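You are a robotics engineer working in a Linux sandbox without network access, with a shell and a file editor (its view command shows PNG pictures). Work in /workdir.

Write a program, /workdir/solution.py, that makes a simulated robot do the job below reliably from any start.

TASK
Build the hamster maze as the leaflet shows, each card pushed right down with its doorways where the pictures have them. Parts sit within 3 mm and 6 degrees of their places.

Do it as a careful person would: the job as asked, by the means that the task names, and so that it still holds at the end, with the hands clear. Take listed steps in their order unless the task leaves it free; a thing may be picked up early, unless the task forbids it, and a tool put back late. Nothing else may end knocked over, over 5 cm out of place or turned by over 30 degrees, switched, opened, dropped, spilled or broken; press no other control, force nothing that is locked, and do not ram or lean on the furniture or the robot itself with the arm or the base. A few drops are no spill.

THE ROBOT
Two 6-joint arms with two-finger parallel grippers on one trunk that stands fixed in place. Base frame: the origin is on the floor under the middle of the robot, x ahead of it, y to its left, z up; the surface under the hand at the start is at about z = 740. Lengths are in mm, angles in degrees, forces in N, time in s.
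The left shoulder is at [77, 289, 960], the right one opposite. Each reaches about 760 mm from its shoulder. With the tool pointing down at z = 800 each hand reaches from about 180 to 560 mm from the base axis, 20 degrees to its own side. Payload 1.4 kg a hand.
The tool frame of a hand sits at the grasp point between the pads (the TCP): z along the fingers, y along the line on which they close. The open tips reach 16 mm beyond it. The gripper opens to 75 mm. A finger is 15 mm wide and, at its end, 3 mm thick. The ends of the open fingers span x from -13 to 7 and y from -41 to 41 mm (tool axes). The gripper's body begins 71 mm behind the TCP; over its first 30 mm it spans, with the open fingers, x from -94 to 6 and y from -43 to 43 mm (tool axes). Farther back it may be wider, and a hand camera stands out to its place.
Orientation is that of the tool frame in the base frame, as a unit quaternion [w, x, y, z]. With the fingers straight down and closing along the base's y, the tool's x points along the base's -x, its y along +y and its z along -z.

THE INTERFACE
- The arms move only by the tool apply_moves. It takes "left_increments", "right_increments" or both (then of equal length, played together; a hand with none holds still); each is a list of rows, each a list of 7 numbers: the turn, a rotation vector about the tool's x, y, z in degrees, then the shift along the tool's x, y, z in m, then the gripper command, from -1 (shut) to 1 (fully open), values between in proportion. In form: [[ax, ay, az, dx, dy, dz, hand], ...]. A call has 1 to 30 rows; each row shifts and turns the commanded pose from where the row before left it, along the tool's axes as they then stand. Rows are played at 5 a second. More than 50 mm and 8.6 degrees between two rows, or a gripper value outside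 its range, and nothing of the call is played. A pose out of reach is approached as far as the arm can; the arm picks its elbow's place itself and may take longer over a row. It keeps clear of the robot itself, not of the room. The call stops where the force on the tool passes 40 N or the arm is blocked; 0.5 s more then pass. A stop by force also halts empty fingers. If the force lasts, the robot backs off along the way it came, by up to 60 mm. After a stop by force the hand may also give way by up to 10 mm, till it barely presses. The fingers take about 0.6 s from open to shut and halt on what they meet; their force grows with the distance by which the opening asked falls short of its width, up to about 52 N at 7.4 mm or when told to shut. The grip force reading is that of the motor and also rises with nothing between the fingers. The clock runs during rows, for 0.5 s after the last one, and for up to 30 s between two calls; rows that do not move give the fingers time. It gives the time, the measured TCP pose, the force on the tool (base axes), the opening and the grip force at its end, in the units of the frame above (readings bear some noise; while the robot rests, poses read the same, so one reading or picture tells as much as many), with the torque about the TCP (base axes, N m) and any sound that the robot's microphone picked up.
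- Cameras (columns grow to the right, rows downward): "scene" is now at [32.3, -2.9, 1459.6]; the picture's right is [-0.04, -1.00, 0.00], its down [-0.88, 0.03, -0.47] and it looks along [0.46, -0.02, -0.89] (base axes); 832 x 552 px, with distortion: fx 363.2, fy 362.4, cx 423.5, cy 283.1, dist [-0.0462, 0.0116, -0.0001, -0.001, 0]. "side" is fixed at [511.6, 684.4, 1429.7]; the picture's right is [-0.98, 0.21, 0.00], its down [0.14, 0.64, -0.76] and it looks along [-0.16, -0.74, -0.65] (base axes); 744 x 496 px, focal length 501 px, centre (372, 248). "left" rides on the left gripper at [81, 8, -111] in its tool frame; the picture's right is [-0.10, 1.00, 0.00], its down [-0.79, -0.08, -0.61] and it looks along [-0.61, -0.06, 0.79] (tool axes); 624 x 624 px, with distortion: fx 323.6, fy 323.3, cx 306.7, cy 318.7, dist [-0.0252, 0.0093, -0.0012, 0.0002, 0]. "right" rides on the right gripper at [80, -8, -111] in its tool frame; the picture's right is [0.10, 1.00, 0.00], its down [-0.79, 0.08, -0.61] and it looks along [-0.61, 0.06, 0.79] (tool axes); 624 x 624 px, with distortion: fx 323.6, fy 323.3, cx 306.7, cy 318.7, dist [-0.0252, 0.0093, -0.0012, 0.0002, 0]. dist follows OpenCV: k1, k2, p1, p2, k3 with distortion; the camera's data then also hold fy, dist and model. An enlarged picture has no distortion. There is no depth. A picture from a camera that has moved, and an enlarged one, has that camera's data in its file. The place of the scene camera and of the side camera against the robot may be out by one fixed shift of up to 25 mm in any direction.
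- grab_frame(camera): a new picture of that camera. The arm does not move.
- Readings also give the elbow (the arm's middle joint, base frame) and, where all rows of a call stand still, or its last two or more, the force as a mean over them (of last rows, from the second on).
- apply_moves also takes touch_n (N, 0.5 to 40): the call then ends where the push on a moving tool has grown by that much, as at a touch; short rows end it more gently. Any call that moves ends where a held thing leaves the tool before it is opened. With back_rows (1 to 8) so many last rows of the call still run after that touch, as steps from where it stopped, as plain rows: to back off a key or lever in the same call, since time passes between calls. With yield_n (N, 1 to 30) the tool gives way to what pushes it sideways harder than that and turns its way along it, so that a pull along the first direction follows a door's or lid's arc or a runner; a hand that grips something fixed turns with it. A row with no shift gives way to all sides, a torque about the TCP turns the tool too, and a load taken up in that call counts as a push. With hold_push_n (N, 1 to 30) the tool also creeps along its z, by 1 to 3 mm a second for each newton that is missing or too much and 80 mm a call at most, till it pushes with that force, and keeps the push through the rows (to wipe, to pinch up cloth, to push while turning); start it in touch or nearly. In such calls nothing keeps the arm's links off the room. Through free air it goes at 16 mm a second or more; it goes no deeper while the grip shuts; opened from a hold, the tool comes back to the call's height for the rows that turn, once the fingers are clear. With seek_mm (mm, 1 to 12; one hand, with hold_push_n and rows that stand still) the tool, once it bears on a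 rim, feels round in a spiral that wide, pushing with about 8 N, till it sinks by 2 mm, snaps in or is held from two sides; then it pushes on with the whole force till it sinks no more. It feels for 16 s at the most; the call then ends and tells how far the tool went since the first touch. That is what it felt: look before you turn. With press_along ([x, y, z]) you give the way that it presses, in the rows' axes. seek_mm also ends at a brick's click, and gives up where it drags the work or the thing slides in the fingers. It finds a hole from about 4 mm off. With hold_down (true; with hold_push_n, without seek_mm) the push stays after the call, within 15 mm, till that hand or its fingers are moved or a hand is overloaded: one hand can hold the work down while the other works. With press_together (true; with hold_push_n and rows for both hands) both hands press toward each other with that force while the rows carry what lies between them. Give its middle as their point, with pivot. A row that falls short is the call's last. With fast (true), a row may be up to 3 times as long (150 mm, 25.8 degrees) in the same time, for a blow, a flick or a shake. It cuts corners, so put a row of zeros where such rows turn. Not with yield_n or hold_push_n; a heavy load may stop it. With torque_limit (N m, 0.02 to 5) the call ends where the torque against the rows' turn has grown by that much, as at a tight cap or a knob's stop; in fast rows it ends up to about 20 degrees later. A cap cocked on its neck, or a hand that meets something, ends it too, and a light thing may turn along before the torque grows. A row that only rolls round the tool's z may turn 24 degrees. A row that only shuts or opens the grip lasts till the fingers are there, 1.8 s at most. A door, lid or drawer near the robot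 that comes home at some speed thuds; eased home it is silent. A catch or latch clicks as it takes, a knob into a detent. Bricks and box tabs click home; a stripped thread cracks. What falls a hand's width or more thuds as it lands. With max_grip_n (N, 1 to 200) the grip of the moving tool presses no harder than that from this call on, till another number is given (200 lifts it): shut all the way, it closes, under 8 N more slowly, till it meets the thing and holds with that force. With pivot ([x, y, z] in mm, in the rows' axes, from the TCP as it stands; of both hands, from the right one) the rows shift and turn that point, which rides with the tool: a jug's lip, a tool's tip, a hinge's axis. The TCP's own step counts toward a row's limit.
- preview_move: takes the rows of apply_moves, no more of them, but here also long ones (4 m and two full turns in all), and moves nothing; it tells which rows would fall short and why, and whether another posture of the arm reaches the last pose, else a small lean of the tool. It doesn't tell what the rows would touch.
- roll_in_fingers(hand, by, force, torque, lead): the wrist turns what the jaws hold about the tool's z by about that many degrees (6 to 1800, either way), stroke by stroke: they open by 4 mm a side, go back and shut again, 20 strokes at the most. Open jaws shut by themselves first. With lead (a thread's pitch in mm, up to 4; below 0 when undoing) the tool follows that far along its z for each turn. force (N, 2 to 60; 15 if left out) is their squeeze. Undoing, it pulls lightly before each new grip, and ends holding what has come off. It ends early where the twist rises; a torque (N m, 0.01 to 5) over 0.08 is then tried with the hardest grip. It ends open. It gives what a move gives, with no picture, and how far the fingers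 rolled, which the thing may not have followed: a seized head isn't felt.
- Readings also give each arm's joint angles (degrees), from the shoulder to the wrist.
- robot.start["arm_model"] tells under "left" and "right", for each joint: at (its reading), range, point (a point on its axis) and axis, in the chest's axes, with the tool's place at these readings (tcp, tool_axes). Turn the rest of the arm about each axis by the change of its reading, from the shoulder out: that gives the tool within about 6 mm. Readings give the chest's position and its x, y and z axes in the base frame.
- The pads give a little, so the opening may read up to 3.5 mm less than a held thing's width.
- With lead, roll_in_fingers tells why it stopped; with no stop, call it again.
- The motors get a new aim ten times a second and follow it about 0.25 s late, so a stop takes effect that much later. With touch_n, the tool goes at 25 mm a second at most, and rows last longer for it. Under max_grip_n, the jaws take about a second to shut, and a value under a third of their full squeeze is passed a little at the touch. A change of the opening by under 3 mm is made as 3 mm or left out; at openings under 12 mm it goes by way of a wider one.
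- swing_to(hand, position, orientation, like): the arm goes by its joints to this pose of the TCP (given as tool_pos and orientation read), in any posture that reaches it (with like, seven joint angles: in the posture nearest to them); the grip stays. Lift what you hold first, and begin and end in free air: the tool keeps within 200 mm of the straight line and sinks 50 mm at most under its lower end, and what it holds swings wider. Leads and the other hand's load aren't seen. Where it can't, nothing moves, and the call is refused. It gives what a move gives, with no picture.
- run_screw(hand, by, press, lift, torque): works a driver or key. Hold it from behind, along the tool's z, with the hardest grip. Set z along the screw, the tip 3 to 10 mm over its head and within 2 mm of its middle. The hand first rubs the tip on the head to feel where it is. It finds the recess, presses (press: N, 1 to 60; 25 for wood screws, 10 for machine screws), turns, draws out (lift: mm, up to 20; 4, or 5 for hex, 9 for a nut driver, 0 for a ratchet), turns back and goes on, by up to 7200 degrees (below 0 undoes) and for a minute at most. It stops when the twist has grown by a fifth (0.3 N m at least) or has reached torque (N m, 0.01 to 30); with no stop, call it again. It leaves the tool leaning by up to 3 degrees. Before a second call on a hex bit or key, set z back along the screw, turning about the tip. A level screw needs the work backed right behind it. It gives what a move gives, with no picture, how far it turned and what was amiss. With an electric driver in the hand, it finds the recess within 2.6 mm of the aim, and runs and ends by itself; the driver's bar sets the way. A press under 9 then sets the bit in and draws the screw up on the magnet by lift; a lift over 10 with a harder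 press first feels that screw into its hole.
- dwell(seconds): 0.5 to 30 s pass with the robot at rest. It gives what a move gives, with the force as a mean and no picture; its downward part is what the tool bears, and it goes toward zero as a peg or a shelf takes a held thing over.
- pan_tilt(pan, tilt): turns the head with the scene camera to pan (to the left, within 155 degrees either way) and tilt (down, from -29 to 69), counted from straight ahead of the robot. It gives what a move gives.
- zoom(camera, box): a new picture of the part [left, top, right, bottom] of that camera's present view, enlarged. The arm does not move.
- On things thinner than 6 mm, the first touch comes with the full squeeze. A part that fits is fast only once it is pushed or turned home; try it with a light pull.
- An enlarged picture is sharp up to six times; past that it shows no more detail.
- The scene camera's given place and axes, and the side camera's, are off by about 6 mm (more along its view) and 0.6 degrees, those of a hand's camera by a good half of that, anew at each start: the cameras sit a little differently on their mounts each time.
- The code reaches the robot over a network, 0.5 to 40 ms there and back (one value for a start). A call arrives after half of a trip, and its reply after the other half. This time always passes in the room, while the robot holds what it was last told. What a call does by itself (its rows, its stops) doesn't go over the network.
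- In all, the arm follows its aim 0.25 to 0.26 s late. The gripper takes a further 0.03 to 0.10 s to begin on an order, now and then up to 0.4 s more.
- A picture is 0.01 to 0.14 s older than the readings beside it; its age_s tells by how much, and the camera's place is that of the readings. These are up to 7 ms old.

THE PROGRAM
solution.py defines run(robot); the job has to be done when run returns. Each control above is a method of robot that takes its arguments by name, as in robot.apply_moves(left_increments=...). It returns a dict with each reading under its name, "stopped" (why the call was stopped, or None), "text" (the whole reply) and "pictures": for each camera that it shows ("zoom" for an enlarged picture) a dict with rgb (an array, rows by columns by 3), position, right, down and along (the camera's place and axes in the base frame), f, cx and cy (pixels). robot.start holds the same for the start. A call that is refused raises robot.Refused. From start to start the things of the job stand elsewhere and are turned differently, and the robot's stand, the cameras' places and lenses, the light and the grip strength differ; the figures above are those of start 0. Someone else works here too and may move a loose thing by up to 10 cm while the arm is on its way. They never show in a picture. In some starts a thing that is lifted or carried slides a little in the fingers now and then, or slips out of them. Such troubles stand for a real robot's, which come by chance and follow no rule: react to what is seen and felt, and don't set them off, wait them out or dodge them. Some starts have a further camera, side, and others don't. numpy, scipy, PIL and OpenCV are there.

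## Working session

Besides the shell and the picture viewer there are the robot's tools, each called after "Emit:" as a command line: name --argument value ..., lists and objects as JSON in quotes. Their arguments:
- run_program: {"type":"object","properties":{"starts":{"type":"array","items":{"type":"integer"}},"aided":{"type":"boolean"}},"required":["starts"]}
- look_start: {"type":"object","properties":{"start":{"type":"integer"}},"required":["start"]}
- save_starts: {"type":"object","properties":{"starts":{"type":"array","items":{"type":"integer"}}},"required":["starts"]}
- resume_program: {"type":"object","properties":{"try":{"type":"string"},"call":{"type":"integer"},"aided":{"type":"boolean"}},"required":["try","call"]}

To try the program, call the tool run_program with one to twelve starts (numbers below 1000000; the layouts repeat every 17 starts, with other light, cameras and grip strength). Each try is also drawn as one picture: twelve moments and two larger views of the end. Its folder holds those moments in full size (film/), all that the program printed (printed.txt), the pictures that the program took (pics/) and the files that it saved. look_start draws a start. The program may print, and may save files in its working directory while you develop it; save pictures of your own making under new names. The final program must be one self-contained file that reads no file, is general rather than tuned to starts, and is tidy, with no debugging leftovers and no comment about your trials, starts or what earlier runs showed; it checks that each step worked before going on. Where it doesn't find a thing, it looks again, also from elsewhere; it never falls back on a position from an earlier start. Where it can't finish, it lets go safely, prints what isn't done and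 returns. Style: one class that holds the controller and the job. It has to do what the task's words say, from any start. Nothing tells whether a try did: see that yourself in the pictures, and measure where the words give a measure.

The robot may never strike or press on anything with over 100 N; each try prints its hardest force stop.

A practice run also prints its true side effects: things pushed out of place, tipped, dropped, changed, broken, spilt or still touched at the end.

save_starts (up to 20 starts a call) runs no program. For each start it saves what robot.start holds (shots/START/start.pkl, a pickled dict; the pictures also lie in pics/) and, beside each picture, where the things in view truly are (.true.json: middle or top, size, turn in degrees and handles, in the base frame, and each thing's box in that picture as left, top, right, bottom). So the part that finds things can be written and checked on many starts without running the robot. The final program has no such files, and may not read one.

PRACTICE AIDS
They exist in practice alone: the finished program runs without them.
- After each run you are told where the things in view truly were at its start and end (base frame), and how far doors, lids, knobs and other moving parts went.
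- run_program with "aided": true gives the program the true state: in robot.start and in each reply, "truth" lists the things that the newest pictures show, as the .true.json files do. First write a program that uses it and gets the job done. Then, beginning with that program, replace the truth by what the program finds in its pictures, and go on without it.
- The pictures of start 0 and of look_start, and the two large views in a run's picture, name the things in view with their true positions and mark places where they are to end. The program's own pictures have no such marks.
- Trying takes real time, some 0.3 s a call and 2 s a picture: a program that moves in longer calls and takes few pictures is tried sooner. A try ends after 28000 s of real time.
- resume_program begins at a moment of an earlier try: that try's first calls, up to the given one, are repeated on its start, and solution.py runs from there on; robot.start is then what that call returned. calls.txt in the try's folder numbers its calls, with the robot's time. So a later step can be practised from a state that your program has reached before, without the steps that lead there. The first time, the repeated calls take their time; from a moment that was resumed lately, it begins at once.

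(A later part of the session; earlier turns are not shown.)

```bash
cd /workdir; sed -n 981,1480p solution.py
```

```text
               for grasp in ring_grasps(shift(x, 0, 9) @ spin(0, roll), (1, 3), 18, 0.5 + x * x / 120)]
    rests = [spin(2, yaw) @ spin(1, pitch) @ spin(0, roll)
             for pitch, rolls in ((0, (0, 45, 90, 135, 180)), (22, (0, 90, -90, 180)), (45, (0, 90, -90, 180)), (90, (0,)))
             for roll in rolls for yaw in range(0, 180 if pitch == roll % 180 == 0 else 360, 12)]
    stands = [spin(2, yaw) @ spin(0, roll) for roll in (0, 90, -90, 180) for yaw in range(0, 180, 15)]
    profile = (5, 0), (6, 1.5), (6, 8.5), (6, 15.5), (4, 18)
    skin = np.array([(x, s * out, z) for x in np.linspace(-22, 22, 15) for s in (1, -1) for out, z in profile])
    core = np.array(list(itertools.product(np.linspace(-19, 19, 9), (-3.5, 3.5), (3, 9, 15))))
    return loose_part(name, hurdle_shape(), shift(0, y, FLOOR) @ spin(2, 90), (22, 5), (0.8, 1.7), grasps, (0, 0, 9), rests,
                      stands, 180, skin=skin, core=core, paint=hurdle_paint, rarely_upturned=0, span=95, squeeze=20)


def flag(start, goal):
    """The flag turns freely on its pole, so it is taken only where the fingers keep well clear of its pennant."""
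    pennant = np.array([(x, 0, z) for x in range(4, 40) for z in range(86, 113, 2) if abs(z - 99) <= (40 - x) * 13 / 36])
    grasps = []
    for yaw, z, lean in itertools.product(range(-60, 61, 5), (66, 70, 78), range(-60, 1, 5)):
        grasp = grasp_at(spin(2, yaw) @ shift(z=z), lean, 1, 8, abs(z - 70) / 20)
        x, y, along = apply(inv(grasp.tool), pennant).T
        back = np.interp(along, FINGER[::-1, 0], FINGER[::-1, 1]) + 0.7
        clear = np.maximum(0.75 * (back - x), along - 15)[np.abs(y) > 2.8].min(initial=5)
        grasp.cost += 1.5 * max(0, 5 - clear)
        grasps += [grasp] * bool(clear > 2.5)
    return new_part("flag", flag_shape(), start, goal, (0, 0), 27.5, (1.5, 1.5), grasps, seating=[1, 1, 3, 2, 2, 8], swivel=6,
                    footing=0.5, home_rim=HOLDER_TOP)


def kit_parts():
    across, parts = spin(2, -90), [cup(), hurdle("right hurdle", -93), hurdle("left hurdle", 93)]
    for name, y, x, doors in (("blue", 190, -31, (-93, 31, 93)), ("yellow", 252, 31, (-93, -31, 93))):
        parts.append(new_part(name + " card", card_shape(121, 56, doors, top_slits=(-62, 0, 62)), shift(15, y),
                              shift(x, 0, FLOOR) @ across, (121, 2), 56, (1, 2), top_grasps(56, range(-60, 61, 15), (16, 22))))
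    for name, y, seat, doors in (("pink", -232, 62, (-62, 62)), ("white", -284, 0, (0, 62)), ("orange", -180, -62, (-62,))):
        parts.append(new_part(name + " card", card_shape(90, 56, doors, low_slits=(-31, 31)), shift(35, y),
                              shift(0, seat, FLOOR), (90, 2), 56, (1, 2), top_grasps(56, range(-56, 57, 7), (12, 16, 20))))
    for name, x, side in (("green", 75, -1), ("red", 0, 1)):
        parts.append(new_part(name + " gate", card_shape(24, 76), shift(x, -345) @ across,
                              shift(side * 98.5, -side * 93, FLOOR) @ across, (24, 2), 56, (1.5, 2),
                              top_grasps(76, range(-12, 13, 6), (12, 16)) + top_grasps(76, (0,), (13, 16), 90, 48, 20),
                              entry=np.array([2.0 * side, 0, 0])))
    return parts + [flag(shift(100, 345) @ across, shift(*SOCKET, FLOOR) @ across)]


def hand_points(width):
    return np.vstack([finger_points(width), palm_points()])


def tool_costs(arm, relief, tools, openings, rise):
    """Cost of a hand at each tool pose, with the fingers so wide and room to rise; from BARRED up it can't be there."""
    openings = np.broadcast_to(openings, tools.shape[:-2])
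    costs = np.full(openings.shape, np.inf)
    live = (tools[..., 2, 2] < -0.3) & (np.abs(tools[..., 2, 1]) < 0.36)
    joints = np.zeros((2, *openings.shape, 6))
    joints[:, live], leeway = joints_for(arm, np.array([tools[live], shift(z=rise) @ tools[live]]))
    costs[live] = np.where(leeway.min(0) > 7, 40 / leeway.min(0).clip(7) + shunning(arm, joints[0, live]), np.inf)
    costs[live] += 5 * (1 + tools[live][:, 2, 2])
    live = np.isfinite(costs)
    costs[live] += 2.5 * (headroom(relief, carried(tools[live], SIGHT_LINE), 1).min(-1) < 0)
    costs[live] += 6 * np.maximum(0, 0.5 - tools[live][:, 2, :3] @ unit(SIGHT_LINE[-1]))
    for opening in np.unique(openings[live]):
        places, skin = np.argwhere(live & (openings == opening)), hand_points(opening)
        for k in range(0, len(places), 2000):
            chosen = places[k:k + 2000]
            room = body_room(arm, joints[(slice(2), *chosen.T)], opening).min(0)
            costs[tuple(chosen.T)] += np.where(room > 3, np.maximum(0, 20 - room) / 5, np.inf)
            chosen = chosen[room > 3]
            points = carried(tools[tuple(chosen.T)], skin)
            for wide, high, cost in ((8, 2.5, 0.5), (5, 2, 1.2), (3, 1.5, 3), (2, 1.2, 5), (1, 1, 8), (0, 0.5, BARRED)):
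                close = headroom(relief, points, wide).min(-1) < high
                chosen, points = chosen[close], points[close]
                costs[tuple(chosen.T)] += cost
            costs[tuple(chosen.T)] += 4 * (headroom(relief, points, 2) < 0.5).sum(-1)
    return costs


def grasp_costs(arm, relief, frames, grasps, gape, rise):
    """Cost of each grasp on a part at each pose, with the fingers so much wider than the part."""
    tools = np.asarray(frames)[..., None, :, :] @ np.array([grasp.tool for grasp in grasps])
    return tool_costs(arm, relief, tools, np.array([grasp.width for grasp in grasps]) + gape, rise)


def skewed(part, tools, widths, skews):
    """Grasps that are shifted along their x and z and turned about their three axes at the fingertips.

    Gives the tools, centred on what then lies between the fingers, the span of that, and the cost of a poor grip.
    """
    moves = spin(0, skews[:, 2]) @ spin(1, skews[:, 3]) @ spin(2, skews[:, 4])
    moves[:, :3, 3] = FINGERTIP - moves[:, :3, :3] @ FINGERTIP + np.insert(skews[:, :2], 1, 0, axis=1)
    faces = carried(np.linalg.inv(tools), part.skin)[..., 1] / (widths[:, None] / 2 - 1)
    tools = tools @ moves
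    x, y, z = np.moveaxis(carried(np.linalg.inv(tools), part.skin), -1, 0)
    depth = np.min([16 - z, 7 - x, x - np.interp(z, FINGER[::-1, 0], FINGER[::-1, 1])], 0)
    bite = np.min([np.where(side * faces > 1, depth, 0).max(1) for side in (1, -1)], 0)
    low, high = np.where(depth > -1.5, y, 0).min(1), np.where(depth > -1.5, y, 0).max(1)
    tools[:, :3, 3] += tools[:, :3, 1] * (low + high)[:, None] / 2
    costs = 4 * np.maximum(0, 4.5 - bite)**2 + np.abs(skews[:, 2]) * (0.1 + widths / 90) + np.abs(skews[:, 4]) / 5
    return tools, np.ceil(high - low), np.where((bite > 2) & (np.abs(skews) < 2.5 * SKEW).all(1), costs, np.inf)


def standing(part, rotation, spot):
    """Pose of a part that is turned so and stands on a spot."""
    return pose(spot - apply(rotation, part.middle) * [1, 1, 0] - [0, 0, apply(rotation, part.skin)[:, 2].min()]) @ rotation


def misses(feet, frame, goal):
    """How far a part's feet are at a pose from where a goal has them, in the goal's axes."""
    return apply(inv(goal) @ frame, feet) - feet


def least(values):
    return np.unravel_index(values.argmin(), values.shape)


def seat_costs(arm, part, relief, grasps):
    return 1.3 * grasp_costs(arm, relief, part.goal @ part.twins, grasps, 2, part.rise - 8)


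def stopovers(arms, part, relief):
    """Poses in which a loose part can be set down, the cost from each to its goal, and that of each arm's grasps."""
    stops = np.array([standing(part, rotation, spot) for spot in STOPS for rotation in part.stands])
    stops = stops[headroom(relief, carried(stops, part.skin), 14).min(1) > -0.5]
    there = np.array([np.vstack([grasp_costs(arm, relief, some[:, None] @ part.twins, part.grasps, 9, 25).min(1)
                                 for some in np.array_split(stops, 12)]) for arm in arms])
    rings = there.reshape(*there.shape[:2], -1, 36)
    tipped = np.min([np.roll(rings, k, -1) + k * k for k in range(-2, 3)], 0).reshape(there.shape)
    onward = direct = np.array([seat_costs(arm, part, relief, part.grasps).min(0) for arm in arms])
    for _ in range(4):
        costs = (there + [grasp.cost for grasp in part.grasps] + onward[:, None]).min((0, 2)) + MOVE_COST
        onward = np.minimum(direct, (tipped + costs[:, None]).min(1))
    return stops, costs, onward


def tight_pick(arm, part, relief, onward):
    """The cheapest skewed grasp on a part in a tight spot: drawn at random, and narrowed round by round."""
    chance = np.random.default_rng(part.patience)
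    tools = part.twins[:, None] @ np.array([grasp.tool for grasp in part.grasps])
    upward, leeway = (part.pose @ tools)[..., 2, :3], joints_for(arm, part.pose @ tools)[1]
    kinds = np.argwhere((upward[..., 2] < -0.5) & (np.abs(upward[..., 1]) < 0.36) & (leeway > -25) & (onward < BARRED))
    skews, best = np.zeros((len(kinds), 5)), Bag(cost=np.inf)
    for share, count in ((1, 30000), (0.5, 6000), (0.4, 4000), (0.25, 3000), (0.15, 3000), (0.1, 2000)):
        if len(kinds):
            drawn = chance.integers(len(kinds), size=count)
            kinds, skews = kinds[drawn], skews[drawn] + share * SKEW * chance.normal(size=(count, 5))
            widths = np.array([grasp.width for grasp in part.grasps])[kinds[:, 1]]
            batches = zip(*(np.array_split(values, 10) for values in (tools[tuple(kinds.T)], widths, skews)))
            chosen, spans, costs = map(np.concatenate, zip(*(skewed(part, *batch) for batch in batches)))
            live = np.isfinite(costs)
            costs[live] += onward[kinds[live, 1]] + tool_costs(arm, relief, part.pose @ chosen[live], spans[live] + 5, 25)
            order = np.argsort(costs)[:np.isfinite(costs).sum()]
            order = order[np.sort(np.unique(kinds[order], axis=0, return_index=True)[1])][:round(10 + 40 * share)]
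            kinds, skews = kinds[order], skews[order]
            if len(order) and costs[order[0]] < best.cost:
                twin, grasp = part.twins[kinds[0, 0]], part.grasps[kinds[0, 1]]
                best = Bag(cost=costs[order[0]], arm=arm, twin=twin, grasp=grasp, tool=inv(twin) @ chosen[order[0]],
                           span=spans[order[0]])
    return best


def best_pick(arms, part, relief):
    """The arm and grasp that begin the cheapest chain of moves to a part's goal."""
    first = np.array([grasp_costs(arm, relief, part.pose @ part.twins, part.grasps, 5, 25) for arm in arms])
    onward = np.array([seat_costs(arm, part, relief, part.grasps).min(0) for arm in arms])
    if part.loose and (first + onward[:, None]).min() > min(first.min(), TIGHT) + MOVE_COST + 2:
        onward = stopovers(arms, part, relief)[2]
    onward = onward + [grasp.cost for grasp in part.grasps]
    a, twin, g = least(first + onward[:, None])
    grasp = part.grasps[g]
    moves = [Bag(cost=first[a, twin, g] + onward[a, g], arm=arms[a], twin=part.twins[twin], grasp=grasp, tool=grasp.tool,
                 span=grasp.width)]
    if part.loose and first[a, twin, g] > TIGHT:
        moves += [tight_pick(arm, part, relief, costs) for arm, costs in zip(arms, onward)]
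    return min(moves, key=lambda move: move.cost)


def best_place(arms, arm, relief, seat):
    """Where to put the part in a hand, as it is held: at its goal, or else at a stop, tipped a little if need be."""
    part, grasp = arm.held, Bag(tool=inv(arm.hold), width=arm.width + 1)
    costs = seat_costs(arm, part, relief, [Bag(tool=shift(z=1) @ grasp.tool, width=grasp.width)])[:, 0] + (0 if seat else np.inf)
    places = [Bag(cost=costs.min(), pose=part.goal @ part.twins[costs.argmin()], rest=None)]
    if part.loose and costs.min() > MOVE_COST + 4:
        stops, onward, _ = stopovers(arms, part, relief)
        frames, middle = stops[:, None] @ part.twins, pose(apply(arm.hold, part.middle))
        for angle in range(-20, 21, 10):
            tipped = grasp.tool @ middle @ spin(1, angle) @ inv(middle)
            costs = grasp_costs(arm, relief, frames, [Bag(tool=tipped, width=grasp.width)], 9, 25)[..., 0] + onward[:, None]
            rest = frames[least(costs)]
            frame = rest @ tipped @ arm.hold
            lift = apply(rest, part.skin)[:, 2].min() - apply(frame, part.skin)[:, 2].min()
            places.append(Bag(cost=costs.min() + angle**2 / 100, pose=shift(z=lift) @ frame, rest=rest))
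    return min(places, key=lambda place: place.cost)


def refit_hold(views, part, hold):
    """How a carried part now sits in the fingers, from its hand's picture and perhaps one from the side."""
    tool, closely = views[0].tool, len(views) > 1
    hanging = tool @ pose(FINGERTIP * (not part.loose)) @ spin(1, np.degrees(np.arctan2(-tool[2, 0], -tool[2, 2])))
    body = moved(inv(hanging) @ tool @ hold, part.shape)
    sideways = closely and len(in_sight(views[1], body, hanging)[0]) > 15
    firm = [1, 0.3, 1, 0.5, 1, part.swivel] if sideways else [0.05, 0.3, 1.5 if part.loose else 0.05, 0.4, 0.05, 0.4]
    slack = [3 if sideways else 0.3, 0.3, 4, 0.4, 6, part.swivel]
    still, starts = fit_edges(views, body, hanging, firm, (5, 4, 3, 2, 2)), [hanging]
    if closely and still.share < 0.8:
        starts += [hanging @ shift(x, 0, z) @ spin(1, pitch)
                   for x in ((-6, 0, 6) if part.loose and sideways else (0,)) for z in (-3, 3, 10) for pitch in (-6, 0, 6)]
    slid = max((fit_edges(views, body, start, slack, (14, 10, 6, 4, 3, 2, 2)) for start in starts), key=lambda fit: fit.share)
    apart = np.abs(np.subtract(*(project(views[-1], apply(fit.pose, body.points)) for fit in (slid, still)))).max()
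    has_slid = slid.share > still.share + (0.05 if closely else 0.15) and apart > 2.5 and slid.count > max(25, still.count + 5)
    if has_slid or still.share > 0.5:
        return inv(tool) @ (slid if has_slid else still).pose @ inv(hanging) @ tool @ hold
    return hold


def widest_gape(relief, tool, width, least_one):
    """The widest opening beyond a width at which the fingers keep clear of all, up to 22 mm."""
    def room(gape, wide):
        return headroom(relief, apply(tool, hand_points(width + gape)), wide).min()

    return max([least_one] + [gape for gape in (6, 9, 12, 16, 22) if room(gape, 3) >= min(0.5, room(0, 0))])

# ---------------------------------------------------------------- the job


class MazeBuilder:
    """Moves the arms, looks through the cameras and builds the maze part by part."""

    class Setback(Exception):
        """A step that did not work."""

    def __init__(self, robot):
        self.robot, self.troubles = robot, (self.Setback, robot.Refused)
        self.arms = [new_arm(hand) for hand in SIDES]
        self.parts = kit_parts()
        self.maze, self.board, self.room = maze_shape(), board_shape(), shape()
        self.head_error, self.ruled_out, self.latest = np.eye(4), [], None
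        for arm in self.arms:
            arm.joints = arm.aim = reading_joints(robot.start, arm.hand)
            arm.width = robot.start[arm.hand + "_gripper_width"]

    # ------------------------------------------------------------ moving
< truncated lines 240-245 >
...         arm.joints = np.clip(arm.joints, joints - PLAY, joints + PLAY)
        arm.slack, arm.width = (arm.joints - motors) / PLAY, reply[arm.hand + "_gripper_width"]

    def swing(self, arm, aim):
        """Set the joints' aim outright, which sheds the drift of the rows; gives the reply, or None if refused."""
        tool = forward(arm.hand, aim)
        try:
            reply = self.robot.swing_to(hand=arm.hand, position=tool[:3, 3].tolist(), like=np.insert(aim, 2, 0).tolist(),
                                        orientation=np.roll(Rotation.from_matrix(tool[:3, :3]).as_quat(), 1).tolist())
        except self.robot.Refused:
            return None
        arm.aim = aim
        return reply

    def send(self, arm, aims, **options):
        """Play joint aims as rows, or a single one as a swing; gives the reply and whether all were played."""
        aims = np.clip(aims, np.maximum(JOINT_LOW + 1, [-180, -180, 29, -180, -180, -180]), JOINT_HIGH - 1)
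        reply = self.swing(arm, aims[0]) if len(aims) == 1 else None
        if reply and not reply["stopped"]:
            return reply, True
        rows, last = [], forward(arm.hand, arm.aim)
        for aim in aims:
            whole = gap(last, forward(arm.hand, aim))
            count = int(max(size(whole[:3]) / 42, size(whole[3:]) / 7.5)) + 1
            for joints in np.linspace(arm.aim, aim, count + 1)[1:]:
                step, last = gap(last, forward(arm.hand, joints)), forward(arm.hand, joints)
                rows.append([*step[3:], *step[:3] / 1000, arm.grip])
            arm.aim = aim
        for k in range(0, len(rows), 30):
            if not (reply and reply["stopped"]):
                reply = self.robot.apply_moves(**{arm.hand + "_increments": np.array(rows[k:k + 30]).tolist()}, **options)
            if reply["stopped"] or "as far as the arm can" in reply["text"]:
                arm.aim = reading_joints(reply, arm.hand)
                return self.swing(arm, arm.aim) or reply, False
        return reply, True

    def play(self, arm, path, free=True, insist=0.0):
        """Follow a path of joint angles, with each aim leading by its joint's friction, and wait till the joints rest.

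        In free air the friction is learnt anew; insist is how much more of its lead a joint that lags may keep.
        """
        start = last = arm.joints
        lag = np.clip(arm.aim - start, arm.friction[0] - insist, arm.friction[1] + insist)
        low, high, aims = np.minimum(arm.friction[0], lag), np.maximum(arm.friction[1], lag), []
        lag = np.where((np.array(path) == start).all(0), 0, lag)
        for joints in path:
            lag, last = np.clip(lag + (8 if len(path) > 1 else 80) * (joints - last), low, high), joints
            aims.append(joints + lag)
        whole = self.send(arm, aims)[1]
        self.note(arm, self.robot.dwell(seconds=0.5), path)
        if arm.held and arm.width < arm.held_width - 2:
            raise self.Setback("the " + arm.held.name + " has slipped out of the fingers")
        whole = whole and not (free and len(path) > 1 and tool_at(arm)[2, 3] > tool_at(arm, path[-1])[2, 3] + BLOCKED)
        if free and whole:
            run = path[-1] - [start, *path][-min(3, len(path)) - 1]
            for row, sign in enumerate((-1, 1)):
                went = (sign * run > (0.3 if len(path) > 1 else 0.02)) & ((sign * (arm.joints - start) > 0.25) | (len(path) == 1))
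                found = sign * np.clip(sign * (arm.aim - arm.joints), 0.3 * FRICTION, 2 * FRICTION)
                arm.friction[row] += 0.35 * went * (found - arm.friction[row])
        return whole

    def set_grip(self, arm, width, **options):
        arm.grip = float(np.clip(width / 37.5 - 1, -1, 1))
        self.note(arm, self.send(arm, [arm.aim] * 3, **options)[0])

    def stroke(self, arm, target, step=5.0, **options):
        """Go straight up or down to a tool pose, joining the upright line through it where that is within reach."""
        above = tool_at(arm)[2, 3] - target[2, 3]
        heights = np.linspace(above, 0, int(abs(above) / step) + 2)[1:]
        path, leeway = joints_for(arm, np.array([shift(z=z) @ target for z in heights]))
        return self.play(arm, path[np.argmax(leeway > 5):], **options)

    def descend(self, arm, target, allowed, step=5.0):
        """Come over a tool pose as exactly as is allowed, and go down to it through free air."""
        over = shift(z=tool_at(arm)[2, 3] - target[2, 3]) @ target
        if joints_for(arm, over)[1] > 5:
            self.settle(arm, over, pose(FINGERTIP), allowed)
        if not any(self.stroke(arm, target, step) for _ in range(2)):
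            raise self.Setback("the " + arm.hand + " hand has met something on its way down")

    def things(self, without=None):
        """All that stands on and about the board, other than the maze."""
        return joined([self.room] + [moved(part.pose, part.shape) for part in self.parts
                                     if part.pose is not None and part is not without])

    def scenery(self, without=None):
        return solid(joined([self.maze, self.board, self.things(without)]))

    def hand_skin(self, arm):
        """Points on a hand and on what it holds, in the tool's frame."""
        return np.vstack([hand_points(arm.width)] + ([apply(arm.hold, arm.held.skin)] if arm.held else []))

    def lifted(self, arm, joints, rise):
        """Joint angles that hold the tool higher, drawn toward the shoulder as far as the reach demands."""
        tool = tool_at(arm, joints)
        inward = unit((arm_mount(arm, arm.errors) @ [60, 300 * SIDES[arm.hand], 0, 1] - tool[:, 3])[:2])
        options, leeway = joints_for(arm, np.array([shift(*inward * k, rise) @ tool for k in range(0, 121, 10)]))
        return options[np.argmax(leeway > 8)] if rise and leeway.max() > 8 else joints - [0, rise / 7, 0, 0, 0, 0]

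    def route(self, arm, goal):
        """A path to joint angles that keeps the hand and its load over everything, or the best there is."""
        relief = relief_of(self.scenery())
        skin = self.hand_skin(arm)
        routes = []
        for first, second in sorted(itertools.product((0, 30, 70, 120), repeat=2), key=sum):
            stops = [arm.joints, self.lifted(arm, arm.joints, first), self.lifted(arm, goal, second), goal]
            path = [joints for a, b in chain(stops) if size(b - a) > 0.01
                    for joints in np.linspace(a, b, int(size((b - a) * [8, 8, 7, 5, 5, 4]) / 10) + 2)[1:]]
            points = carried(np.array([tool_at(arm, joints) for joints in [arm.joints, *path, goal]]), skin)
            away = np.minimum(*(np.linalg.norm(points - end, axis=-1) for end in (points[0], points[-1])))
            room = np.select([away < 25, away < 50], [headroom(relief, points, wide) for wide in (0, 5)],
                             headroom(relief, points, 12))
            shortfall = max(0, (np.minimum(14, away / 4) - room)[away > 8].max(initial=0))
            tight = body_room(arm, np.array([arm.joints, *path, goal]), arm.width)
            shortfall += max(0, min(15, tight[0], tight[-1]) - tight.min()) / 2
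            routes.append((shortfall, len(routes), path or [goal]))
            if not shortfall:
                break
        shortfall, _, path = min(routes)
        if shortfall > 10:
            raise self.Setback("there is no free way for the " + arm.hand + " hand")
        return path

    def travel(self, arm, goal):
        """Go to joint angles; an arm that is stopped twice tries from a pose in the open."""
        for stop in (goal, goal, POISED, goal):
            path = self.route(arm, stop)
            if self.play(arm, path[1:-3:2] + path[-3:]) and stop is goal:
                return
        raise self.Setback("the " + arm.hand + " arm is blocked")

    def other(self, arm):
        return self.arms[arm is self.arms[0]]

    def park(self, arm):
        if size(arm.joints - PARKED) > 6:
            self.travel(arm, PARKED)

    def approach(self, arm, target, rise):
        """Go to a safe height over a tool pose, with the other arm out of the way."""
        self.park(self.other(arm))
        self.latest = arm, joints_for(arm, target)[0]
        room = headroom(relief_of(self.scenery()), apply(target, self.hand_skin(arm)), 15).min()
        self.travel(arm, self.lifted(*self.latest, np.clip(15 - room, rise, 95)))

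    def settle(self, arm, target, point, allowed, dip=False, rounds=6):
        """Bring a point of the tool to where a tool pose has it, by the few joints that pay their scatter.

        allowed is the miss that counts as one: shifts and turns in the axes of the point's frame. With dip,
        a miss along the arc of the shoulder counts only by its height.
        """
        for _ in range(rounds):
            slopes, weights = slopes_of(lambda joints: tool_at(arm, joints) @ point, arm.joints), np.eye(6)
            if dip:
                weights[:, 2] = np.where(np.arange(6) == 2, 1, -slopes[:, 1] / slopes[2, 1])
            weights /= allowed[:, None]
            slopes, miss = weights @ slopes, weights @ gap(tool_at(arm) @ point, target @ point)
            choices = []
            for used in map(np.array, itertools.product((False, True), repeat=6)):
                step = used * np.linalg.solve((slopes * used).T @ (slopes * used) + 0.01 * np.eye(6), (slopes * used).T @ miss)
                choices.append((size(miss - slopes @ step)**2 + 0.7 * size(slopes * SCATTER * used)**2, tuple(step)))
            cost, step = min(choices)
            if cost > size(miss)**2 - 0.5 or not self.play(arm, [arm.joints + step], insist=4):
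                return

    # ------------------------------------------------------------ seeing

    def picture(self, camera, box=None):
        if box is None:
            return make_view(self.robot.grab_frame(camera=camera)["pictures"][camera])
        return make_view(self.robot.zoom(camera=camera, box=[int(edge) for edge in box])["pictures"]["zoom"])

    def enlarged(self, camera, view, point, span):
        """An enlarged picture of so many mm of a view round a point."""
        whole = np.array(view.rgb.shape[1::-1])
        half = whole / 2 * np.clip(span * scale_at(view, point) / whole[1], 1 / 6, 1)
        centre = np.clip(project(view, point), half, whole - half)
        closer = self.picture(camera, np.round([*centre - half, *centre + half]))
        closer.camera, closer.screen = view.camera @ inv(view.given) @ closer.camera, view.screen
        return closer

    def robot_shape(self, without=None):
        """The arms, hands and platform in the kit's frame."""
        bodies = [moved(self.arms[0].base, shape([PLATFORM]))]
        for arm in self.arms:
            if arm is not without:
                true = arm.joints + joint_errors(arm, arm.joints, arm.errors)
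                bodies.append(moved(arm_mount(arm, arm.errors), arm_shape(arm.hand, true)))
                bodies.append(moved(tool_at(arm), hand_shape(arm.width)))
        return joined(bodies)

    def loads(self):
        return joined([moved(tool_at(arm) @ arm.hold, arm.held.shape) for arm in self.arms if arm.held])

    def find_mount(self, arm):
        """Where the hand's camera sits, from the outline of the open fingers against different backgrounds."""
        self.set_grip(arm, 75)
        views = [make_view(self.robot.start["pictures"][arm.hand])]
        given = inv(reading_pose(self.robot.start, arm.hand)) @ views[0].camera
        outline, spread = moved(inv(given), finger_outline(arm.width)), np.array([2, 2, 5, 0.3, 0.3, 0.3])
        trials = [shift(*offset) for offset in itertools.product(range(-9, 10), range(-9, 10), range(-20, 21, 2))]
        for posture in (POISED, PARKED, POISED + [25, 0, 0, 0, 0, 0]):
            self.play(arm, list(np.linspace(arm.joints, posture, 14)[1:]))
            views = [self.picture(arm.hand), views[0]]
            for view in views:
                view.camera = np.eye(4)
            starts = [search(view, outline, np.eye(4), trials, spread, 3, enough=0.93, count=12).pose for view in views]
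            fit = max((fit_edges(views, outline, start, spread, [4, 3, 2, 2]) for start in starts), key=lambda fit: fit.share)
            if fit.share > 0.82:
                arm.mount = given @ inv(fit.pose)
                return
        raise self.Setback("the " + arm.hand + " camera does not show the fingers")

    def find_kit(self):
        """Find the board and the leaflet with the head's camera."""
        for arm in self.arms:
            arm.base = np.eye(4)
        kit = joined([self.maze, self.board] + [moved(part.pose, part.shape) for part in self.parts if not part.loose])
        for pan, tilt in ((3, 58), (20, 52), (-15, 52), (3, 68), (45, 50), (-45, 50)):
            self.robot.pan_tilt(pan=pan, tilt=tilt)
            self.robot.dwell(seconds=0.5)
            view = self.picture("scene")
            view.screen = self.robot_shape()
            fit = max((fit_edges([view], kit, shift(z=z) @ start, [20, 20, 15, 1, 1, 2], [12, 8, 6, 4, 3, 2, 2])
                       for z in (0, 15) for start in board_poses(view, 757)), key=lambda fit: fit.share)
            if fit.share > 0.6 and fit.count > 300:
                break
        else:
            raise self.Setback("the kit is not to be seen")
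        level = pose(fit.pose[:3, 3]) @ spin(2, heading(fit.pose))
        for arm in self.arms:
            arm.base = inv(level)
        self.head_error = level @ inv(fit.pose)
        view.camera, view.screen = inv(fit.pose) @ view.camera, joined([self.robot_shape(), kit])
        trials = [shift(x, y, TABLE) @ spin(2, angle)
                  for x in range(150, 300, 8) for y in range(-200, 201, 8) for angle in range(-18, 19, 3)]
        leaflet = search(view, leaflet_shape(), shift(200, 0, TABLE), trials, np.array([8, 8, 0.3, 0.1, 0.1, 2]), 4, enough=0.85)
        stands = [leaflet.pose] if leaflet.share > 0.55 else [shift(165, y, TABLE) for y in (-200, 200)]
        self.room = solid(joined([moved(frame, leaflet_shape()) for frame in stands]))

    def overview(self, pan, tilt):
        """A picture from the head, with the camera's place corrected by the kit's edges."""
        self.robot.pan_tilt(pan=pan, tilt=tilt)
        self.robot.dwell(seconds=0.5)
        view = self.picture("scene")
        view.camera, view.screen = self.arms[0].base @ self.head_error @ view.given, joined([self.robot_shape(), self.loads()])
        fit = fit_edges([view], self.landmarks(), np.eye(4), [6, 6, 6, 0.7, 0.7, 0.7], [6, 4, 3, 2, 2])
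        if fit.share > 0.6:
            view.camera = inv(fit.pose) @ view.camera
        return view

    def look(self, arm):
        """A picture from a hand, with the camera's place corrected by the kit's edges; the arm's model learns from it."""
        covariance = foresee(arm)
        tool, view = tool_at(arm), self.picture(arm.hand)
        view.camera = tool @ arm.mount
```

```bash
cd /workdir; sed -n 1481,1999p solution.py
```

```text
        view.screen = joined([moved(tool, hand_shape(arm.width)), self.robot_shape(arm), self.loads()])
        fit = fit_kit(view, self.landmarks(), tool, covariance)
        found = inv(fit.pose) @ tool
        if fit.share > 0.58 and fit.count > 80 or fit.share > 0.72 and fit.count > 45:
            learn(arm, found, np.repeat([0.1 + 2 * fit.doubt[:3].max(), 0.03 + 2 * fit.doubt[3:].max()], 3))
            view.camera = found @ arm.mount
        view.tool = view.camera @ inv(arm.mount)
        return view

    def look_at(self, arm, part):
        """A hand's picture of a part, with all else as its screen."""
        view = self.look(arm)
        view.screen = joined([moved(view.tool, hand_shape(arm.width)), self.scenery(part)])
        return view

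    def landmarks(self):
        """What a camera steers by: all that stands still, with the edges of what stands exactly."""
        return joined([self.maze, self.board, self.room] + [
            moved(part.pose, solid(part.shape) if part.loose or part.done else part.shape)
            for part in self.parts if part.pose is not None])

    def survey(self):
        """Give a first pose to the loose parts that have none, from enlarged pictures of the head."""
        missing = [part for part in self.parts if part.loose and part.pose is None]
        scores = {part.name: 0.5 for part in missing}
        for arm in self.arms:
            self.park(arm)
        for pan, tilt in ((3, 58), (35, 55), (-30, 55)):
            view = self.overview(pan, tilt)
            for y, x in itertools.product((260, -260), (-110, 130)):
                if min(scores.values()) > 0.8:
                    return
                tile = self.enlarged("scene", view, (x, y, 0), 370)
                for part in missing:
                    scenery = self.scenery(part)
                    tile.screen = joined([self.robot_shape(), scenery])
                    for point in sightings(tile, part, self.things(part), (-260, -520), (270, 520), 5):
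                        if scores[part.name] < 0.8 and all(size((point - other)[:2]) > 20 for other in self.ruled_out):
                            for fit in locate(tile, part, point, relief_of(scenery))[:1]:
                                if fit.score > scores[part.name]:
                                    part.pose, scores[part.name] = fit.pose, fit.score

    def viewpoint(self, part, avoid):
        """The arm and the tool pose that show a part best, from another side than the poses to avoid.

        A part in its seat is seen from low down, which tells its height.
        """
        point, scenery = apply(part.pose, part.middle if part.loose else (0, 0, part.top)), self.scenery(part)
        tools = np.array([pose(point) @ spin(2, yaw) @ spin(1, lean) @ DOWN @ shift(z=-far)
                          for yaw in range(0, 360, 20) for lean in (-45, -30, -15, 0, 15) for far in (80, 120)])
        tools = tools[headroom(relief_of(scenery), carried(tools, hand_points(75)), 15).min(1) > 15]
        options = [(np.inf, None, None)]
        for arm in self.arms:
            for tool, joints, leeway in zip(tools, *joints_for(arm, tools)):
                if leeway > 10 and body_room(arm, joints, 75) > 20:
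                    camera = tool @ arm.mount
                    eye = camera[:3, 3]
                    cost = 12 * hidden(eye, apply(part.pose, part.core), scenery).mean() + size(eye - point) / 40
                    cost += 4 * unit(eye) @ camera[:3, 2] + 40 / leeway + abs(joints[5]) / 60 + 3 * tool[2, 2]
                    cost += shunning(arm, joints) + (0 if part.loose else 8 * unit(eye - point)[2])
                    options.append((cost + sum(6 * max(0, tool[:3, 0] @ other[:3, 0]) for other in avoid), arm, tool))
        return min(options, key=lambda option: option[0])[1:]

    def examine(self, arm, part):
        """An enlarged picture of a loose part at or near its last place, and the poses that it may have there."""
        view, point = self.look_at(arm, part), apply(part.pose, part.middle)
        spots = sightings(view, part, self.things(part), np.round(point[:2] - 120), np.round(point[:2] + 120), 3)
        for spot in [point] + sorted((spot for spot in spots if size(spot - point) > 12), key=lambda spot: size(spot - point)):
            closer = self.enlarged(arm.hand, view, spot, part.span)
            fits = locate(closer, part, spot, relief_of(self.scenery(part)))
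            if fits and fits[0].score > 0.6 and fits[0].cover > 0.2:
                return closer, fits
        return view, []

    def study(self, part):
        """Look at a loose part from side after side, until one pose fits clearly best; tells whether it is there."""
        tried, views = [], []
        for attempt in range(3):
            arm, tool = self.viewpoint(part, tried)
            if not arm or attempt == 2 and not views:
                break
            tried.append(tool)
            self.approach(arm, tool, 0)
            self.set_grip(arm, 75)
            view, fits = self.examine(arm, part)
            if fits:
                scores = np.array([fit.score + sum(refine(other, part, fit.pose, 1.5).score for other in views) for fit in fits])
                views.append(view)
                part.pose = fits[scores.argmax()].pose
                if (scores > scores.max() - 0.12).sum() == 1:
                    break
        return bool(views)

    def find_standing(self, part):
        """Look for a card or the flag in its rack and in its seat, from two sides; tells whether it is in either."""
        slides = range(-96, 97, 8) if part.feet.max() > 30 else (0,)
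        angles = range(-180, 180, 15) if part.swivel > 1 else (0,)
        turns = [spin(2, angle) @ spin(0, tilt) for angle in angles for tilt in RACK_TILTS]
        spread = np.array([4, 0.5, 3, 2, 1, 2 * part.swivel])
        for frame, moves in ((part.home, [shift(x) for x in slides]), (part.goal, [shift(z=z) for z in range(0, 50, 6)])):
            part.pose, tried = frame, [frame, frame @ spin(2, 180)]
            for _ in range(2):
                arm, tool = self.viewpoint(part, tried)
                if arm:
                    tried.append(tool)
                    self.approach(arm, tool, 0)
                    trials = [frame @ move @ turned for move in moves for turned in turns]
                    fit = search(self.look_at(arm, part), part.shape, frame, trials, spread, 4)
                    if fit.share > 0.65 and not fit.blind:
                        part.pose = fit.pose
                        return True
        part.pose = None
        return False

    def find(self, part):
        """Make sure of where a part is, and of how a loose one lies."""
        if not part.loose:
            part.known = self.find_standing(part)
            if part.known:
                return
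        for _ in range(4 * part.loose):
            if part.pose is None:
                self.survey()
            if part.pose is None:
                break
            if self.study(part):
                part.known, self.ruled_out = True, []
                return
            self.ruled_out.append(apply(part.pose, part.middle))
            part.pose = None
        raise self.Setback("the " + part.name + " is not to be found")

    def follow(self, arm, part):
        """Look again at a part that is about to be taken, and correct the pose of a loose one."""
        view = self.look_at(arm, part)
        if part.loose:
            view = self.enlarged(arm.hand, view, apply(part.pose, part.middle), part.span)
            fit = polish(view, part, refine(view, part, part.pose, 2))
            part.known = fit.blind or fit.share > 0.55 or fit.share > 0.35 and fit.cover > 0.3
        else:
            fit = fit_racked(view, part)
            part.known = fit.blind or fit.share > 0.42
        if not part.known:
            raise self.Setback("the " + part.name + " is not where it was")
        if part.loose and not fit.blind and (fit.share > 0.55 or unlike(part, fit.pose, part.pose) < 4):
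            part.pose = wary(view, part.pose, fit.pose, part.middle)

    def fit_hold(self, arm, view, holds):
        """Fit the loose part in a hand, from some poses that it may have there; tells whether it was seen well."""
        part, fits = arm.held, []
        start = pose(apply(view.tool @ holds[0], part.middle))
        closer = self.enlarged(arm.hand, view, start[:3, 3], part.span * 0.9)
        for hold in holds:
            placed = inv(start) @ view.tool @ hold
            fit = fit_edges([closer], moved(placed, part.shape), start, [1.5, 1.5, 0.4, 3, 3, 4],
                            reaches_at(scale_at(closer, start[:3, 3]), 2.5))
            fit.hold = inv(view.tool) @ wary(closer, start, fit.pose, np.zeros(3)) @ placed
            fits.append(fit)
        fit = max(fits, key=lambda fit: fit.share)
        arm.hold = fit.hold
        return not fit.blind and fit.share > 0.45

    def take_hold(self, arm, part, grasp):
        """Find how a part that has just been gripped sits in the fingers, and lift it.

        The fingers centre a part between them, and turn it square to their faces unless they have it by two corners;
        one that was gripped askew may still turn as it is lifted.
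        """
        view = self.look_at(arm, part)
        if not part.loose:
            part.pose = fit_racked(view, part).pose
        before = inv(view.tool) @ part.pose
        squared = inv(grasp @ nudge(gap(grasp, inv(before)) * [1, 0, 1, 0, 1, 0]))
        centred = pose(apply(squared, part.middle) - apply(before, part.middle)) @ before
        holds = squared, blend(squared, centred, 0.5), centred
        arm.held, arm.held_width, arm.hold, part.pose = part, arm.width, squared, None
        seen = not part.loose or self.fit_hold(arm, view, holds)
        sunk = -headroom(relief_of(self.scenery()), apply(view.tool @ arm.hold, part.skin), 1).min()
        self.rise(arm, max(35 if seen else 60, sunk + 15))
        if not seen or size(gap(squared, arm.hold)[3:]) > 4:
            self.fit_hold(arm, self.look_at(arm, part), (*holds, arm.hold))
        self.watch(arm)

    def lookout(self, arm, point):
        """Bring a free hand to where its camera sees a point from the hand's own side; tells whether it could."""
        side, relief, robot = SIDES[arm.hand], relief_of(self.scenery()), self.robot_shape(arm)
        y = side * max(side * apply(arm.base, (0, 300 * side, 0))[1], side * point[1] + 320)
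        for back, z in itertools.product((60, 140, 220, 0), (280, 330)):
            eye = np.array([point[0] - back, y, z])
            sight = unit(point - eye)
            aimed = spin(2, np.degrees(np.arctan2(sight[1], sight[0]))) @ spin(1, np.degrees(np.arcsin(-sight[2])) - 40)
            tool = pose(eye) @ aimed @ DOWN @ pose(-arm.mount[:3, 3])
            joints, leeway = joints_for(arm, tool)
            skin = apply(tool, hand_points(arm.width))
            rooms = body_room(arm, joints, arm.width), headroom(relief, skin, 15).min(), distances(skin, robot).min()
            if leeway > 10 and min(rooms) > 20:
                if size(joints - arm.joints) > 8:
                    self.travel(arm, joints)
                return True
        return False

    def side_view(self, part, frame, helper=None):
        """An enlarged picture of a part at a pose: from a free hand if the part faces that way, or else from the head."""
        point, span = apply(frame, part.middle), 90 + 2 * part.feet.max()
        if helper and (part.round or not part.loose and abs(frame[1, 1]) > 0.7) and self.lookout(helper, point):
            camera, view, robot = helper.hand, self.look(helper), self.robot_shape(helper)
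            robot, span = joined([robot, moved(view.tool, hand_shape(helper.width))]), max(span, 250)
        else:
            camera, view, robot = "scene", self.overview(3, 58), self.robot_shape()
        closer = self.enlarged(camera, view, point, span)
        reaches = reaches_at(scale_at(closer, point), 3)
        fit = fit_edges([closer], self.landmarks(), np.eye(4), [1.5] * 3 + [0.2] * 3, reaches, point)
        closer.camera, closer.screen = inv(fit.pose) @ closer.camera, joined([robot, self.scenery(part)])
        return closer

    def watch(self, arm, closely=False):
        """Look at the kit and at the part in the hand, which may have slid down or turned; gives the part's pose.

        The hand's own camera sees a card end on, and so shows only a gross slide; closely adds a view from the side.
        The height of a loose part is left to the hand's camera, which tells it better.
        """
        part = arm.held
        view = self.look_at(arm, part)
        if closely:
            arm.hold = refit_hold([view, self.side_view(part, tool_at(arm) @ arm.hold, self.other(arm))], part, arm.hold)
        if part.loose or not closely:
            arm.hold = refit_hold([view], part, arm.hold)
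        return view.tool @ arm.hold

    # ------------------------------------------------------------ handling

    def giving_way(self, part):
        """The scenery as the fingers meet it at a part: the cards beside a loose one tilt a little in their racks."""
        bodies = [self.maze, self.board, self.room]
        for other in self.parts:
            if other is not part and other.pose is not None:
                gives = part.loose and not other.done and other.feet.max() > 30
                side = np.sign(apply(inv(other.pose), part.pose[:3, 3])[1])
                bodies.append(moved(other.pose @ shift(y=-2.5 * side * gives), other.shape))
        return joined(bodies)

    def pick(self, part):
        """Take a part up; gives the arm that holds it."""
        if not part.known:
            self.find(part)
        move = best_pick(self.arms, part, relief_of(self.giving_way(part)))
        if move.cost >= BARRED:
            raise self.Setback("no hand can bring the " + part.name + " to its place")
        arm, grasp, width = move.arm, move.tool, move.grasp.width
        part.pose = part.pose @ move.twin
        gape = widest_gape(relief_of(self.scenery(part)), part.pose @ grasp, move.span, 5)
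        self.set_grip(arm, move.span + gape)
        self.approach(arm, part.pose @ grasp, 45)
        self.follow(arm, part)
        self.descend(arm, shift(z=24) @ part.pose @ grasp, ROUGHLY)
        self.follow(arm, part)
        self.descend(arm, part.pose @ grasp, np.array([2, 0.4 + gape / 20, 4, 1.5, 2, 1.5]), 4)
        self.follow(arm, part)
        self.settle(arm, part.pose @ grasp, pose(FINGERTIP), np.array([1.2, 1.5 if part.loose else 0.7, 1, 1.2, 2, 1]))
        self.set_grip(arm, 0, max_grip_n=part.squeeze if part.loose or width < 10 else GENTLE)
        if not max(1.5, width - 4.5) < arm.width < move.span + gape - 1.5:
            part.known = not part.loose
            self.set_grip(arm, move.span + gape)
            raise self.Setback("the fingers have missed the " + part.name)
        self.take_hold(arm, part, move.grasp.tool)
        return arm

    def rise(self, arm, height):
        self.stroke(arm, shift(z=height) @ tool_at(arm), free=False)

    def release(self, arm, rest):
        """Let go of the part in a hand, which then has the given pose, and draw the hand up."""
        part, arm.held = arm.held, None
        self.play(arm, [arm.joints], free=False)
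        gape = widest_gape(relief_of(self.scenery(part)), tool_at(arm), arm.width, max(5, 12.5 - arm.width))
        self.set_grip(arm, arm.width + gape)
        part.pose = rest
        self.rise(arm, 45)

    def set_down(self, arm, place):
        """Put a loose part down on its way."""
        part = arm.held
        self.approach(arm, place.pose @ inv(arm.hold), 45)
        self.watch(arm)
        self.descend(arm, shift(z=12) @ place.pose @ inv(arm.hold), ROUGHLY)
        self.watch(arm)
        for depth in (2, 5, 8):
            self.stroke(arm, shift(z=-depth) @ place.pose @ inv(arm.hold), 3, free=False)
            if (tool_at(arm) @ arm.hold)[2, 3] < place.pose[2, 3] + 1:
                break
        self.release(arm, place.rest)
        part.known = False

    def line_up(self, arm, goal, rim, slack, feet):
        """Bring what a hand holds over a goal's rim, onto the arc on which the shoulder alone lets it in.

        The other joints then stay as they are, and add no scatter.
        """
        def hover():
            room = headroom(relief_of(self.scenery()), apply(goal @ inv(arm.hold), hand_points(arm.width)), 0).min()
            if arm.held and arm.held.loose and room < -1:
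                raise self.Setback("the " + arm.held.name + " has turned too far in the fingers")
            entering = joints_for(arm, shift(z=rim - 1) @ goal @ inv(arm.hold))[0]
            return tool_at(arm, dipped(arm, entering, arm.hold, goal[2, 3] + rim + HOVER))

        allowed = np.array([*slack * 0.45, 3.5, 1, 0.7, np.degrees(0.45 * slack[1] / max(20, feet[:, 0].max()))])
        self.descend(arm, shift(z=2) @ hover(), ROUGHLY, 3)
        for _ in range(3):
            if arm.held:
                self.watch(arm)
            else:
                self.look(arm)
            miss = misses(feet, tool_at(arm, dipped(arm, arm.joints, arm.hold, goal[2, 3] + rim - 1)) @ arm.hold, goal)
            if (np.abs(miss[:, :2]) < 0.65 * slack).all():
                break
            self.settle(arm, hover(), arm.hold, allowed, dip=True)

    def sink(self, arm, goal, rim, entry=np.zeros(3), insist=0.6):
        """Bring what a hand holds down to a goal, in short steps; gives the height at which it stops."""
        hold = arm.hold

        def way(z):
            return pose(entry * np.interp(z - rim, [-25, -8, -3], [0, -1.2, 1])) @ shift(z=z) @ goal @ inv(hold)

        height, stalls = (tool_at(arm) @ hold)[2, 3] - goal[2, 3], 0
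        while stalls < 2 and height > 0.5:
            if height > rim - 1.5:
                low = min(height - 3, max(height - 8, rim - 3.5))
                path = list(np.linspace(arm.joints, dipped(arm, arm.joints, hold, goal[2, 3] + low), 3)[1:])
            else:
                path = joints_for(arm, np.array([way(z) for z in np.linspace(height, max(height - 6.5, -4), 5)[1:]]))[0]
            self.play(arm, path, free=False, insist=insist)
            before, height = height, (tool_at(arm) @ hold)[2, 3] - goal[2, 3]
            stalls = stalls + (0.7 if height > rim + 1.5 else 1) if before - height < 1.5 else 0
        return height

    def insert(self, arm, goal, rim):
        """Put the part in a hand into a seat and let go of it; tells whether it went in."""
        part = arm.held
        self.approach(arm, goal @ inv(arm.hold), max(45, rim + 20))
        self.watch(arm, closely=True)
        for aside in ((0, 0), (0, 0), (0, 0), (1, 0), (-1, 0), (0, 0.5), (0, -0.5)):
            aim = goal @ shift(*part.slack * aside)
            self.line_up(arm, pose(part.entry) @ aim, rim, part.slack, part.feet)
            down = self.sink(arm, aim, rim, part.entry) < 1
            if down or misses(part.feet, self.watch(arm, closely=True), goal)[:, 2].max() < part.footing * rim - 1:
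                self.release(arm, goal)
                return True
            self.stroke(arm, shift(z=rim + 12) @ goal @ inv(arm.hold), 4, free=False)
        return False

    def put_back(self, arm):
        """Free a hand of a part that will not go in, to take it anew."""
        part = arm.held
        if part.loose:
            self.set_down(arm, best_place(self.arms, arm, relief_of(self.scenery(part)), False))
        elif not self.insert(arm, part.home, part.home_rim):
            raise self.Setback("the " + part.name + " will not go back into its rack")

    def press(self, part):
        """Push a card down in its seat with shut fingers, where it stands highest; gives how high it then feels."""
        relief, half = relief_of(self.scenery(part)), part.feet.max()
        spot = np.clip(30 * part.pose[2, 0], -0.6, 0.6) * half
        places = spot + np.linspace(-0.3, 0.3, 7) * half
        pushes = [push for yaw in (0, 90) for push in top_grasps(part.top + 3, places, (0,), yaw, 4, yaw / 10)]
        costs = np.array([grasp_costs(arm, relief, part.pose, pushes, -3, 15) for arm in self.arms])
        a, k = least(costs + [push.cost + 4 * size(push.tool[:2, 2]) + abs(apply(push.tool, FINGERTIP)[0] - spot) / 15
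                              for push in pushes])
        if costs[a, k] >= BARRED:
            raise self.Setback("no hand can push the " + part.name + " down")
        arm, tool = self.arms[a], part.pose @ pushes[k].tool
        arm.hold = pose(min(TIP_CORNERS, key=lambda corner: apply(tool, corner)[2]), tool[:3, :3].T @ part.goal[:3, :3])
        along = apply(inv(part.goal) @ tool, arm.hold[:3, 3])[0]
        below = part.goal @ shift(along, 0, part.top - 4)
        rim = max(4, apply(inv(below) @ part.pose, (along, 0, part.top))[2])
        self.set_grip(arm, 0, max_grip_n=15)
        self.approach(arm, tool, 25)
        self.look(arm)
        self.line_up(arm, below, rim + 1, np.array([6, 1.4]), np.zeros((4, 3)))
        high = self.sink(arm, below, rim - 1) - 4
        for aside in (3, -3, 0):
            if high > 1.5:
                high = self.sink(arm, below @ shift(aside), np.inf, insist=2) - 4
        self.rise(arm, 40)
        return high

    def inspect(self, part):
        """Look across a card or the flag in its seat, and correct its pose; gives the doubt about its height.

        The flag's turn is left to the head's camera, which tells it better.
        """
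        views = []
        if part.feet.max() < 30:
            for arm in self.arms:
                self.park(arm)
            views.append(self.side_view(part, part.goal))
        arm, tool = self.viewpoint(part, [part.goal, part.goal @ spin(2, 180)])
        if arm:
            self.approach(arm, tool, 0)
            views.append(self.look_at(arm, part))
        starts = [shift(z=z) @ part.goal for z in (0, 5, 10, 16, 22, 28, 35, 42)]
        if part.swivel > 1:
            starts += [part.goal @ spin(2, angle) for angle in (-45, -30, -15, 15, 30, 45)]
            starts += [part.goal @ spin(0, roll) @ spin(1, pitch) for roll in (-1.5, 0, 1.5) for pitch in (-1.5, 0, 1.5)]
        fit = max((fit_edges(views, part.shape, start, part.seating, (8, 6, 4, 3, 2, 2)) for start in starts),
                  key=lambda fit: fit.share - fit.pose[2, 3] / 200)
        part.pose = fit.pose
        if part.swivel > 1:
            from_head = fit_edges(views[:1], part.shape, fit.pose, part.seating, (6, 4, 3, 2, 2)).pose
            part.pose = fit.pose @ spin(2, heading(inv(fit.pose) @ from_head))
        if fit.share < 0.5:
            part.known = False
            raise self.Setback("the " + part.name + " is not in its seat")
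        return fit.doubt[2]

    def check(self, part):
        """Look at a part that has been let go in its seat, and push a card down that stands high."""
        def height():
            return misses(part.feet, part.pose, part.goal)[:, 2].max()

        if part.loose:
            part.known = False
            self.find(part)
            allowed = [*np.minimum(part.slack + 0.6, 2.5), 2]
            miss = min(np.abs(misses(part.feet, part.pose @ twin, part.goal) / allowed).max() for twin in part.twins)
            part.done = miss < 1 and part.pose[2, 2] > 0.995
            return
        doubt = self.inspect(part)
        if part.swivel > 1:
            part.done = height() < 2.5 and size(gap(part.goal, part.pose)[3:]) < 5.5
        else:
            part.done = height() + doubt < 2
            for _ in range(3):
                if not part.done:
                    felt = self.press(part)
                    doubt = self.inspect(part)
                    part.done = felt < 2 and height() < 1.5 + 2 * doubt or height() + doubt < 2
        part.pose = part.goal if part.done else part.pose

    def advance(self, part):
        """Bring a part to its goal, or a move nearer to it."""
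        arm = next((arm for arm in self.arms if arm.held is part), None) or self.pick(part)
        place = best_place(self.arms, arm, relief_of(self.scenery(part)), True)
        if place.rest is not None:
            self.set_down(arm, place)
        elif self.insert(arm, place.pose, part.rim):
            self.check(part)
        else:
            self.put_back(arm)
            raise self.Setback("the " + part.name + " has not gone into its seat")

    def recover(self):
        """Draw the hands up after a setback, and mark the posture that led to it."""
        if self.latest:
            self.latest[0].shunned.append(self.latest[1])
        for arm in self.arms:
            if arm.held and arm.width < arm.held_width - 2:
                part, frame, arm.held = arm.held, tool_at(arm) @ arm.hold, None
                part.pose, part.known = shift(z=-frame[2, 3]) @ frame, False
            if tool_at(arm)[2, 3] < 100:
                self.rise(arm, 45)

    def do_step(self, parts):
        """Work on the parts of one of the leaflet's steps, each in turn, until all are in place."""
        while not all(part.done for part in parts):
            waiting = [arm.held for arm in self.arms if arm.held] or [part for part in parts if not part.done]
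            part = max(waiting, key=lambda part: min(part.patience, PATIENCE - 5))
            if part.patience <= 0:
                raise self.Setback("the " + part.name + " will not go to its place")
            part.patience -= 1
            try:
                self.advance(part)
            except self.troubles as setback:
                print("Trying anew, as", setback)
                part.patience -= 1
                self.recover()
        for arm in self.arms:
            arm.shunned = []

    def prepare(self):
        """Find the cameras' places on the hands, the kit and the loose parts."""
        for arm in self.arms:
            self.find_mount(arm)
        self.find_kit()
        for arm in self.arms:
            self.look(arm)
        self.survey()

    def let_go(self, arm):
        """Free a hand when the job is given up: the part goes back, or else down on what is under it."""
        try:
            self.put_back(arm)
        except self.troubles:
            if arm.held:
                room = headroom(relief_of(self.scenery()), apply(tool_at(arm), self.hand_skin(arm)), 0).min()
                self.stroke(arm, shift(z=-max(0, room)) @ tool_at(arm), free=False)
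                self.release(arm, tool_at(arm) @ arm.hold)

    def build(self):
        try:
            self.prepare()
            steps = [self.parts[:3]] + [[part] for part in self.parts[3:]]
            for parts in steps:
                self.do_step(parts)
        except self.troubles as trouble:
            print("Stopped, as", trouble)
        for arm in sorted(self.arms, key=lambda arm: not arm.held):
            try:
                if arm.held:
                    self.let_go(arm)
                self.park(arm)
            except self.troubles as trouble:
                print("The", arm.hand, "hand is not clear, as", trouble)
        undone = [part.name for part in self.parts if not part.done]
        print("Not in place: " + ", ".join(undone) if undone else "The maze is built.")


def run(robot):
    MazeBuilder(robot).build()
```

```bash
cd /workdir; grep -n "#D\|log(\|open(\|STEPS\|truth" solution.py; python3 -m py_compile solution.py && echo ok; awk 'length>130' solution.py | wc -l; python3 -m pyflakes solution.py 2>/dev/null; md5sum solution.py; cp solution.py final_candidate_1.py
```

```text
866:    """How far a hand keeps from the robot's platform and from its own shoulder, both as read and in truth."""
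ok
0
794c59c08f0d59beb1341a7782ee0ec5  solution.py
```

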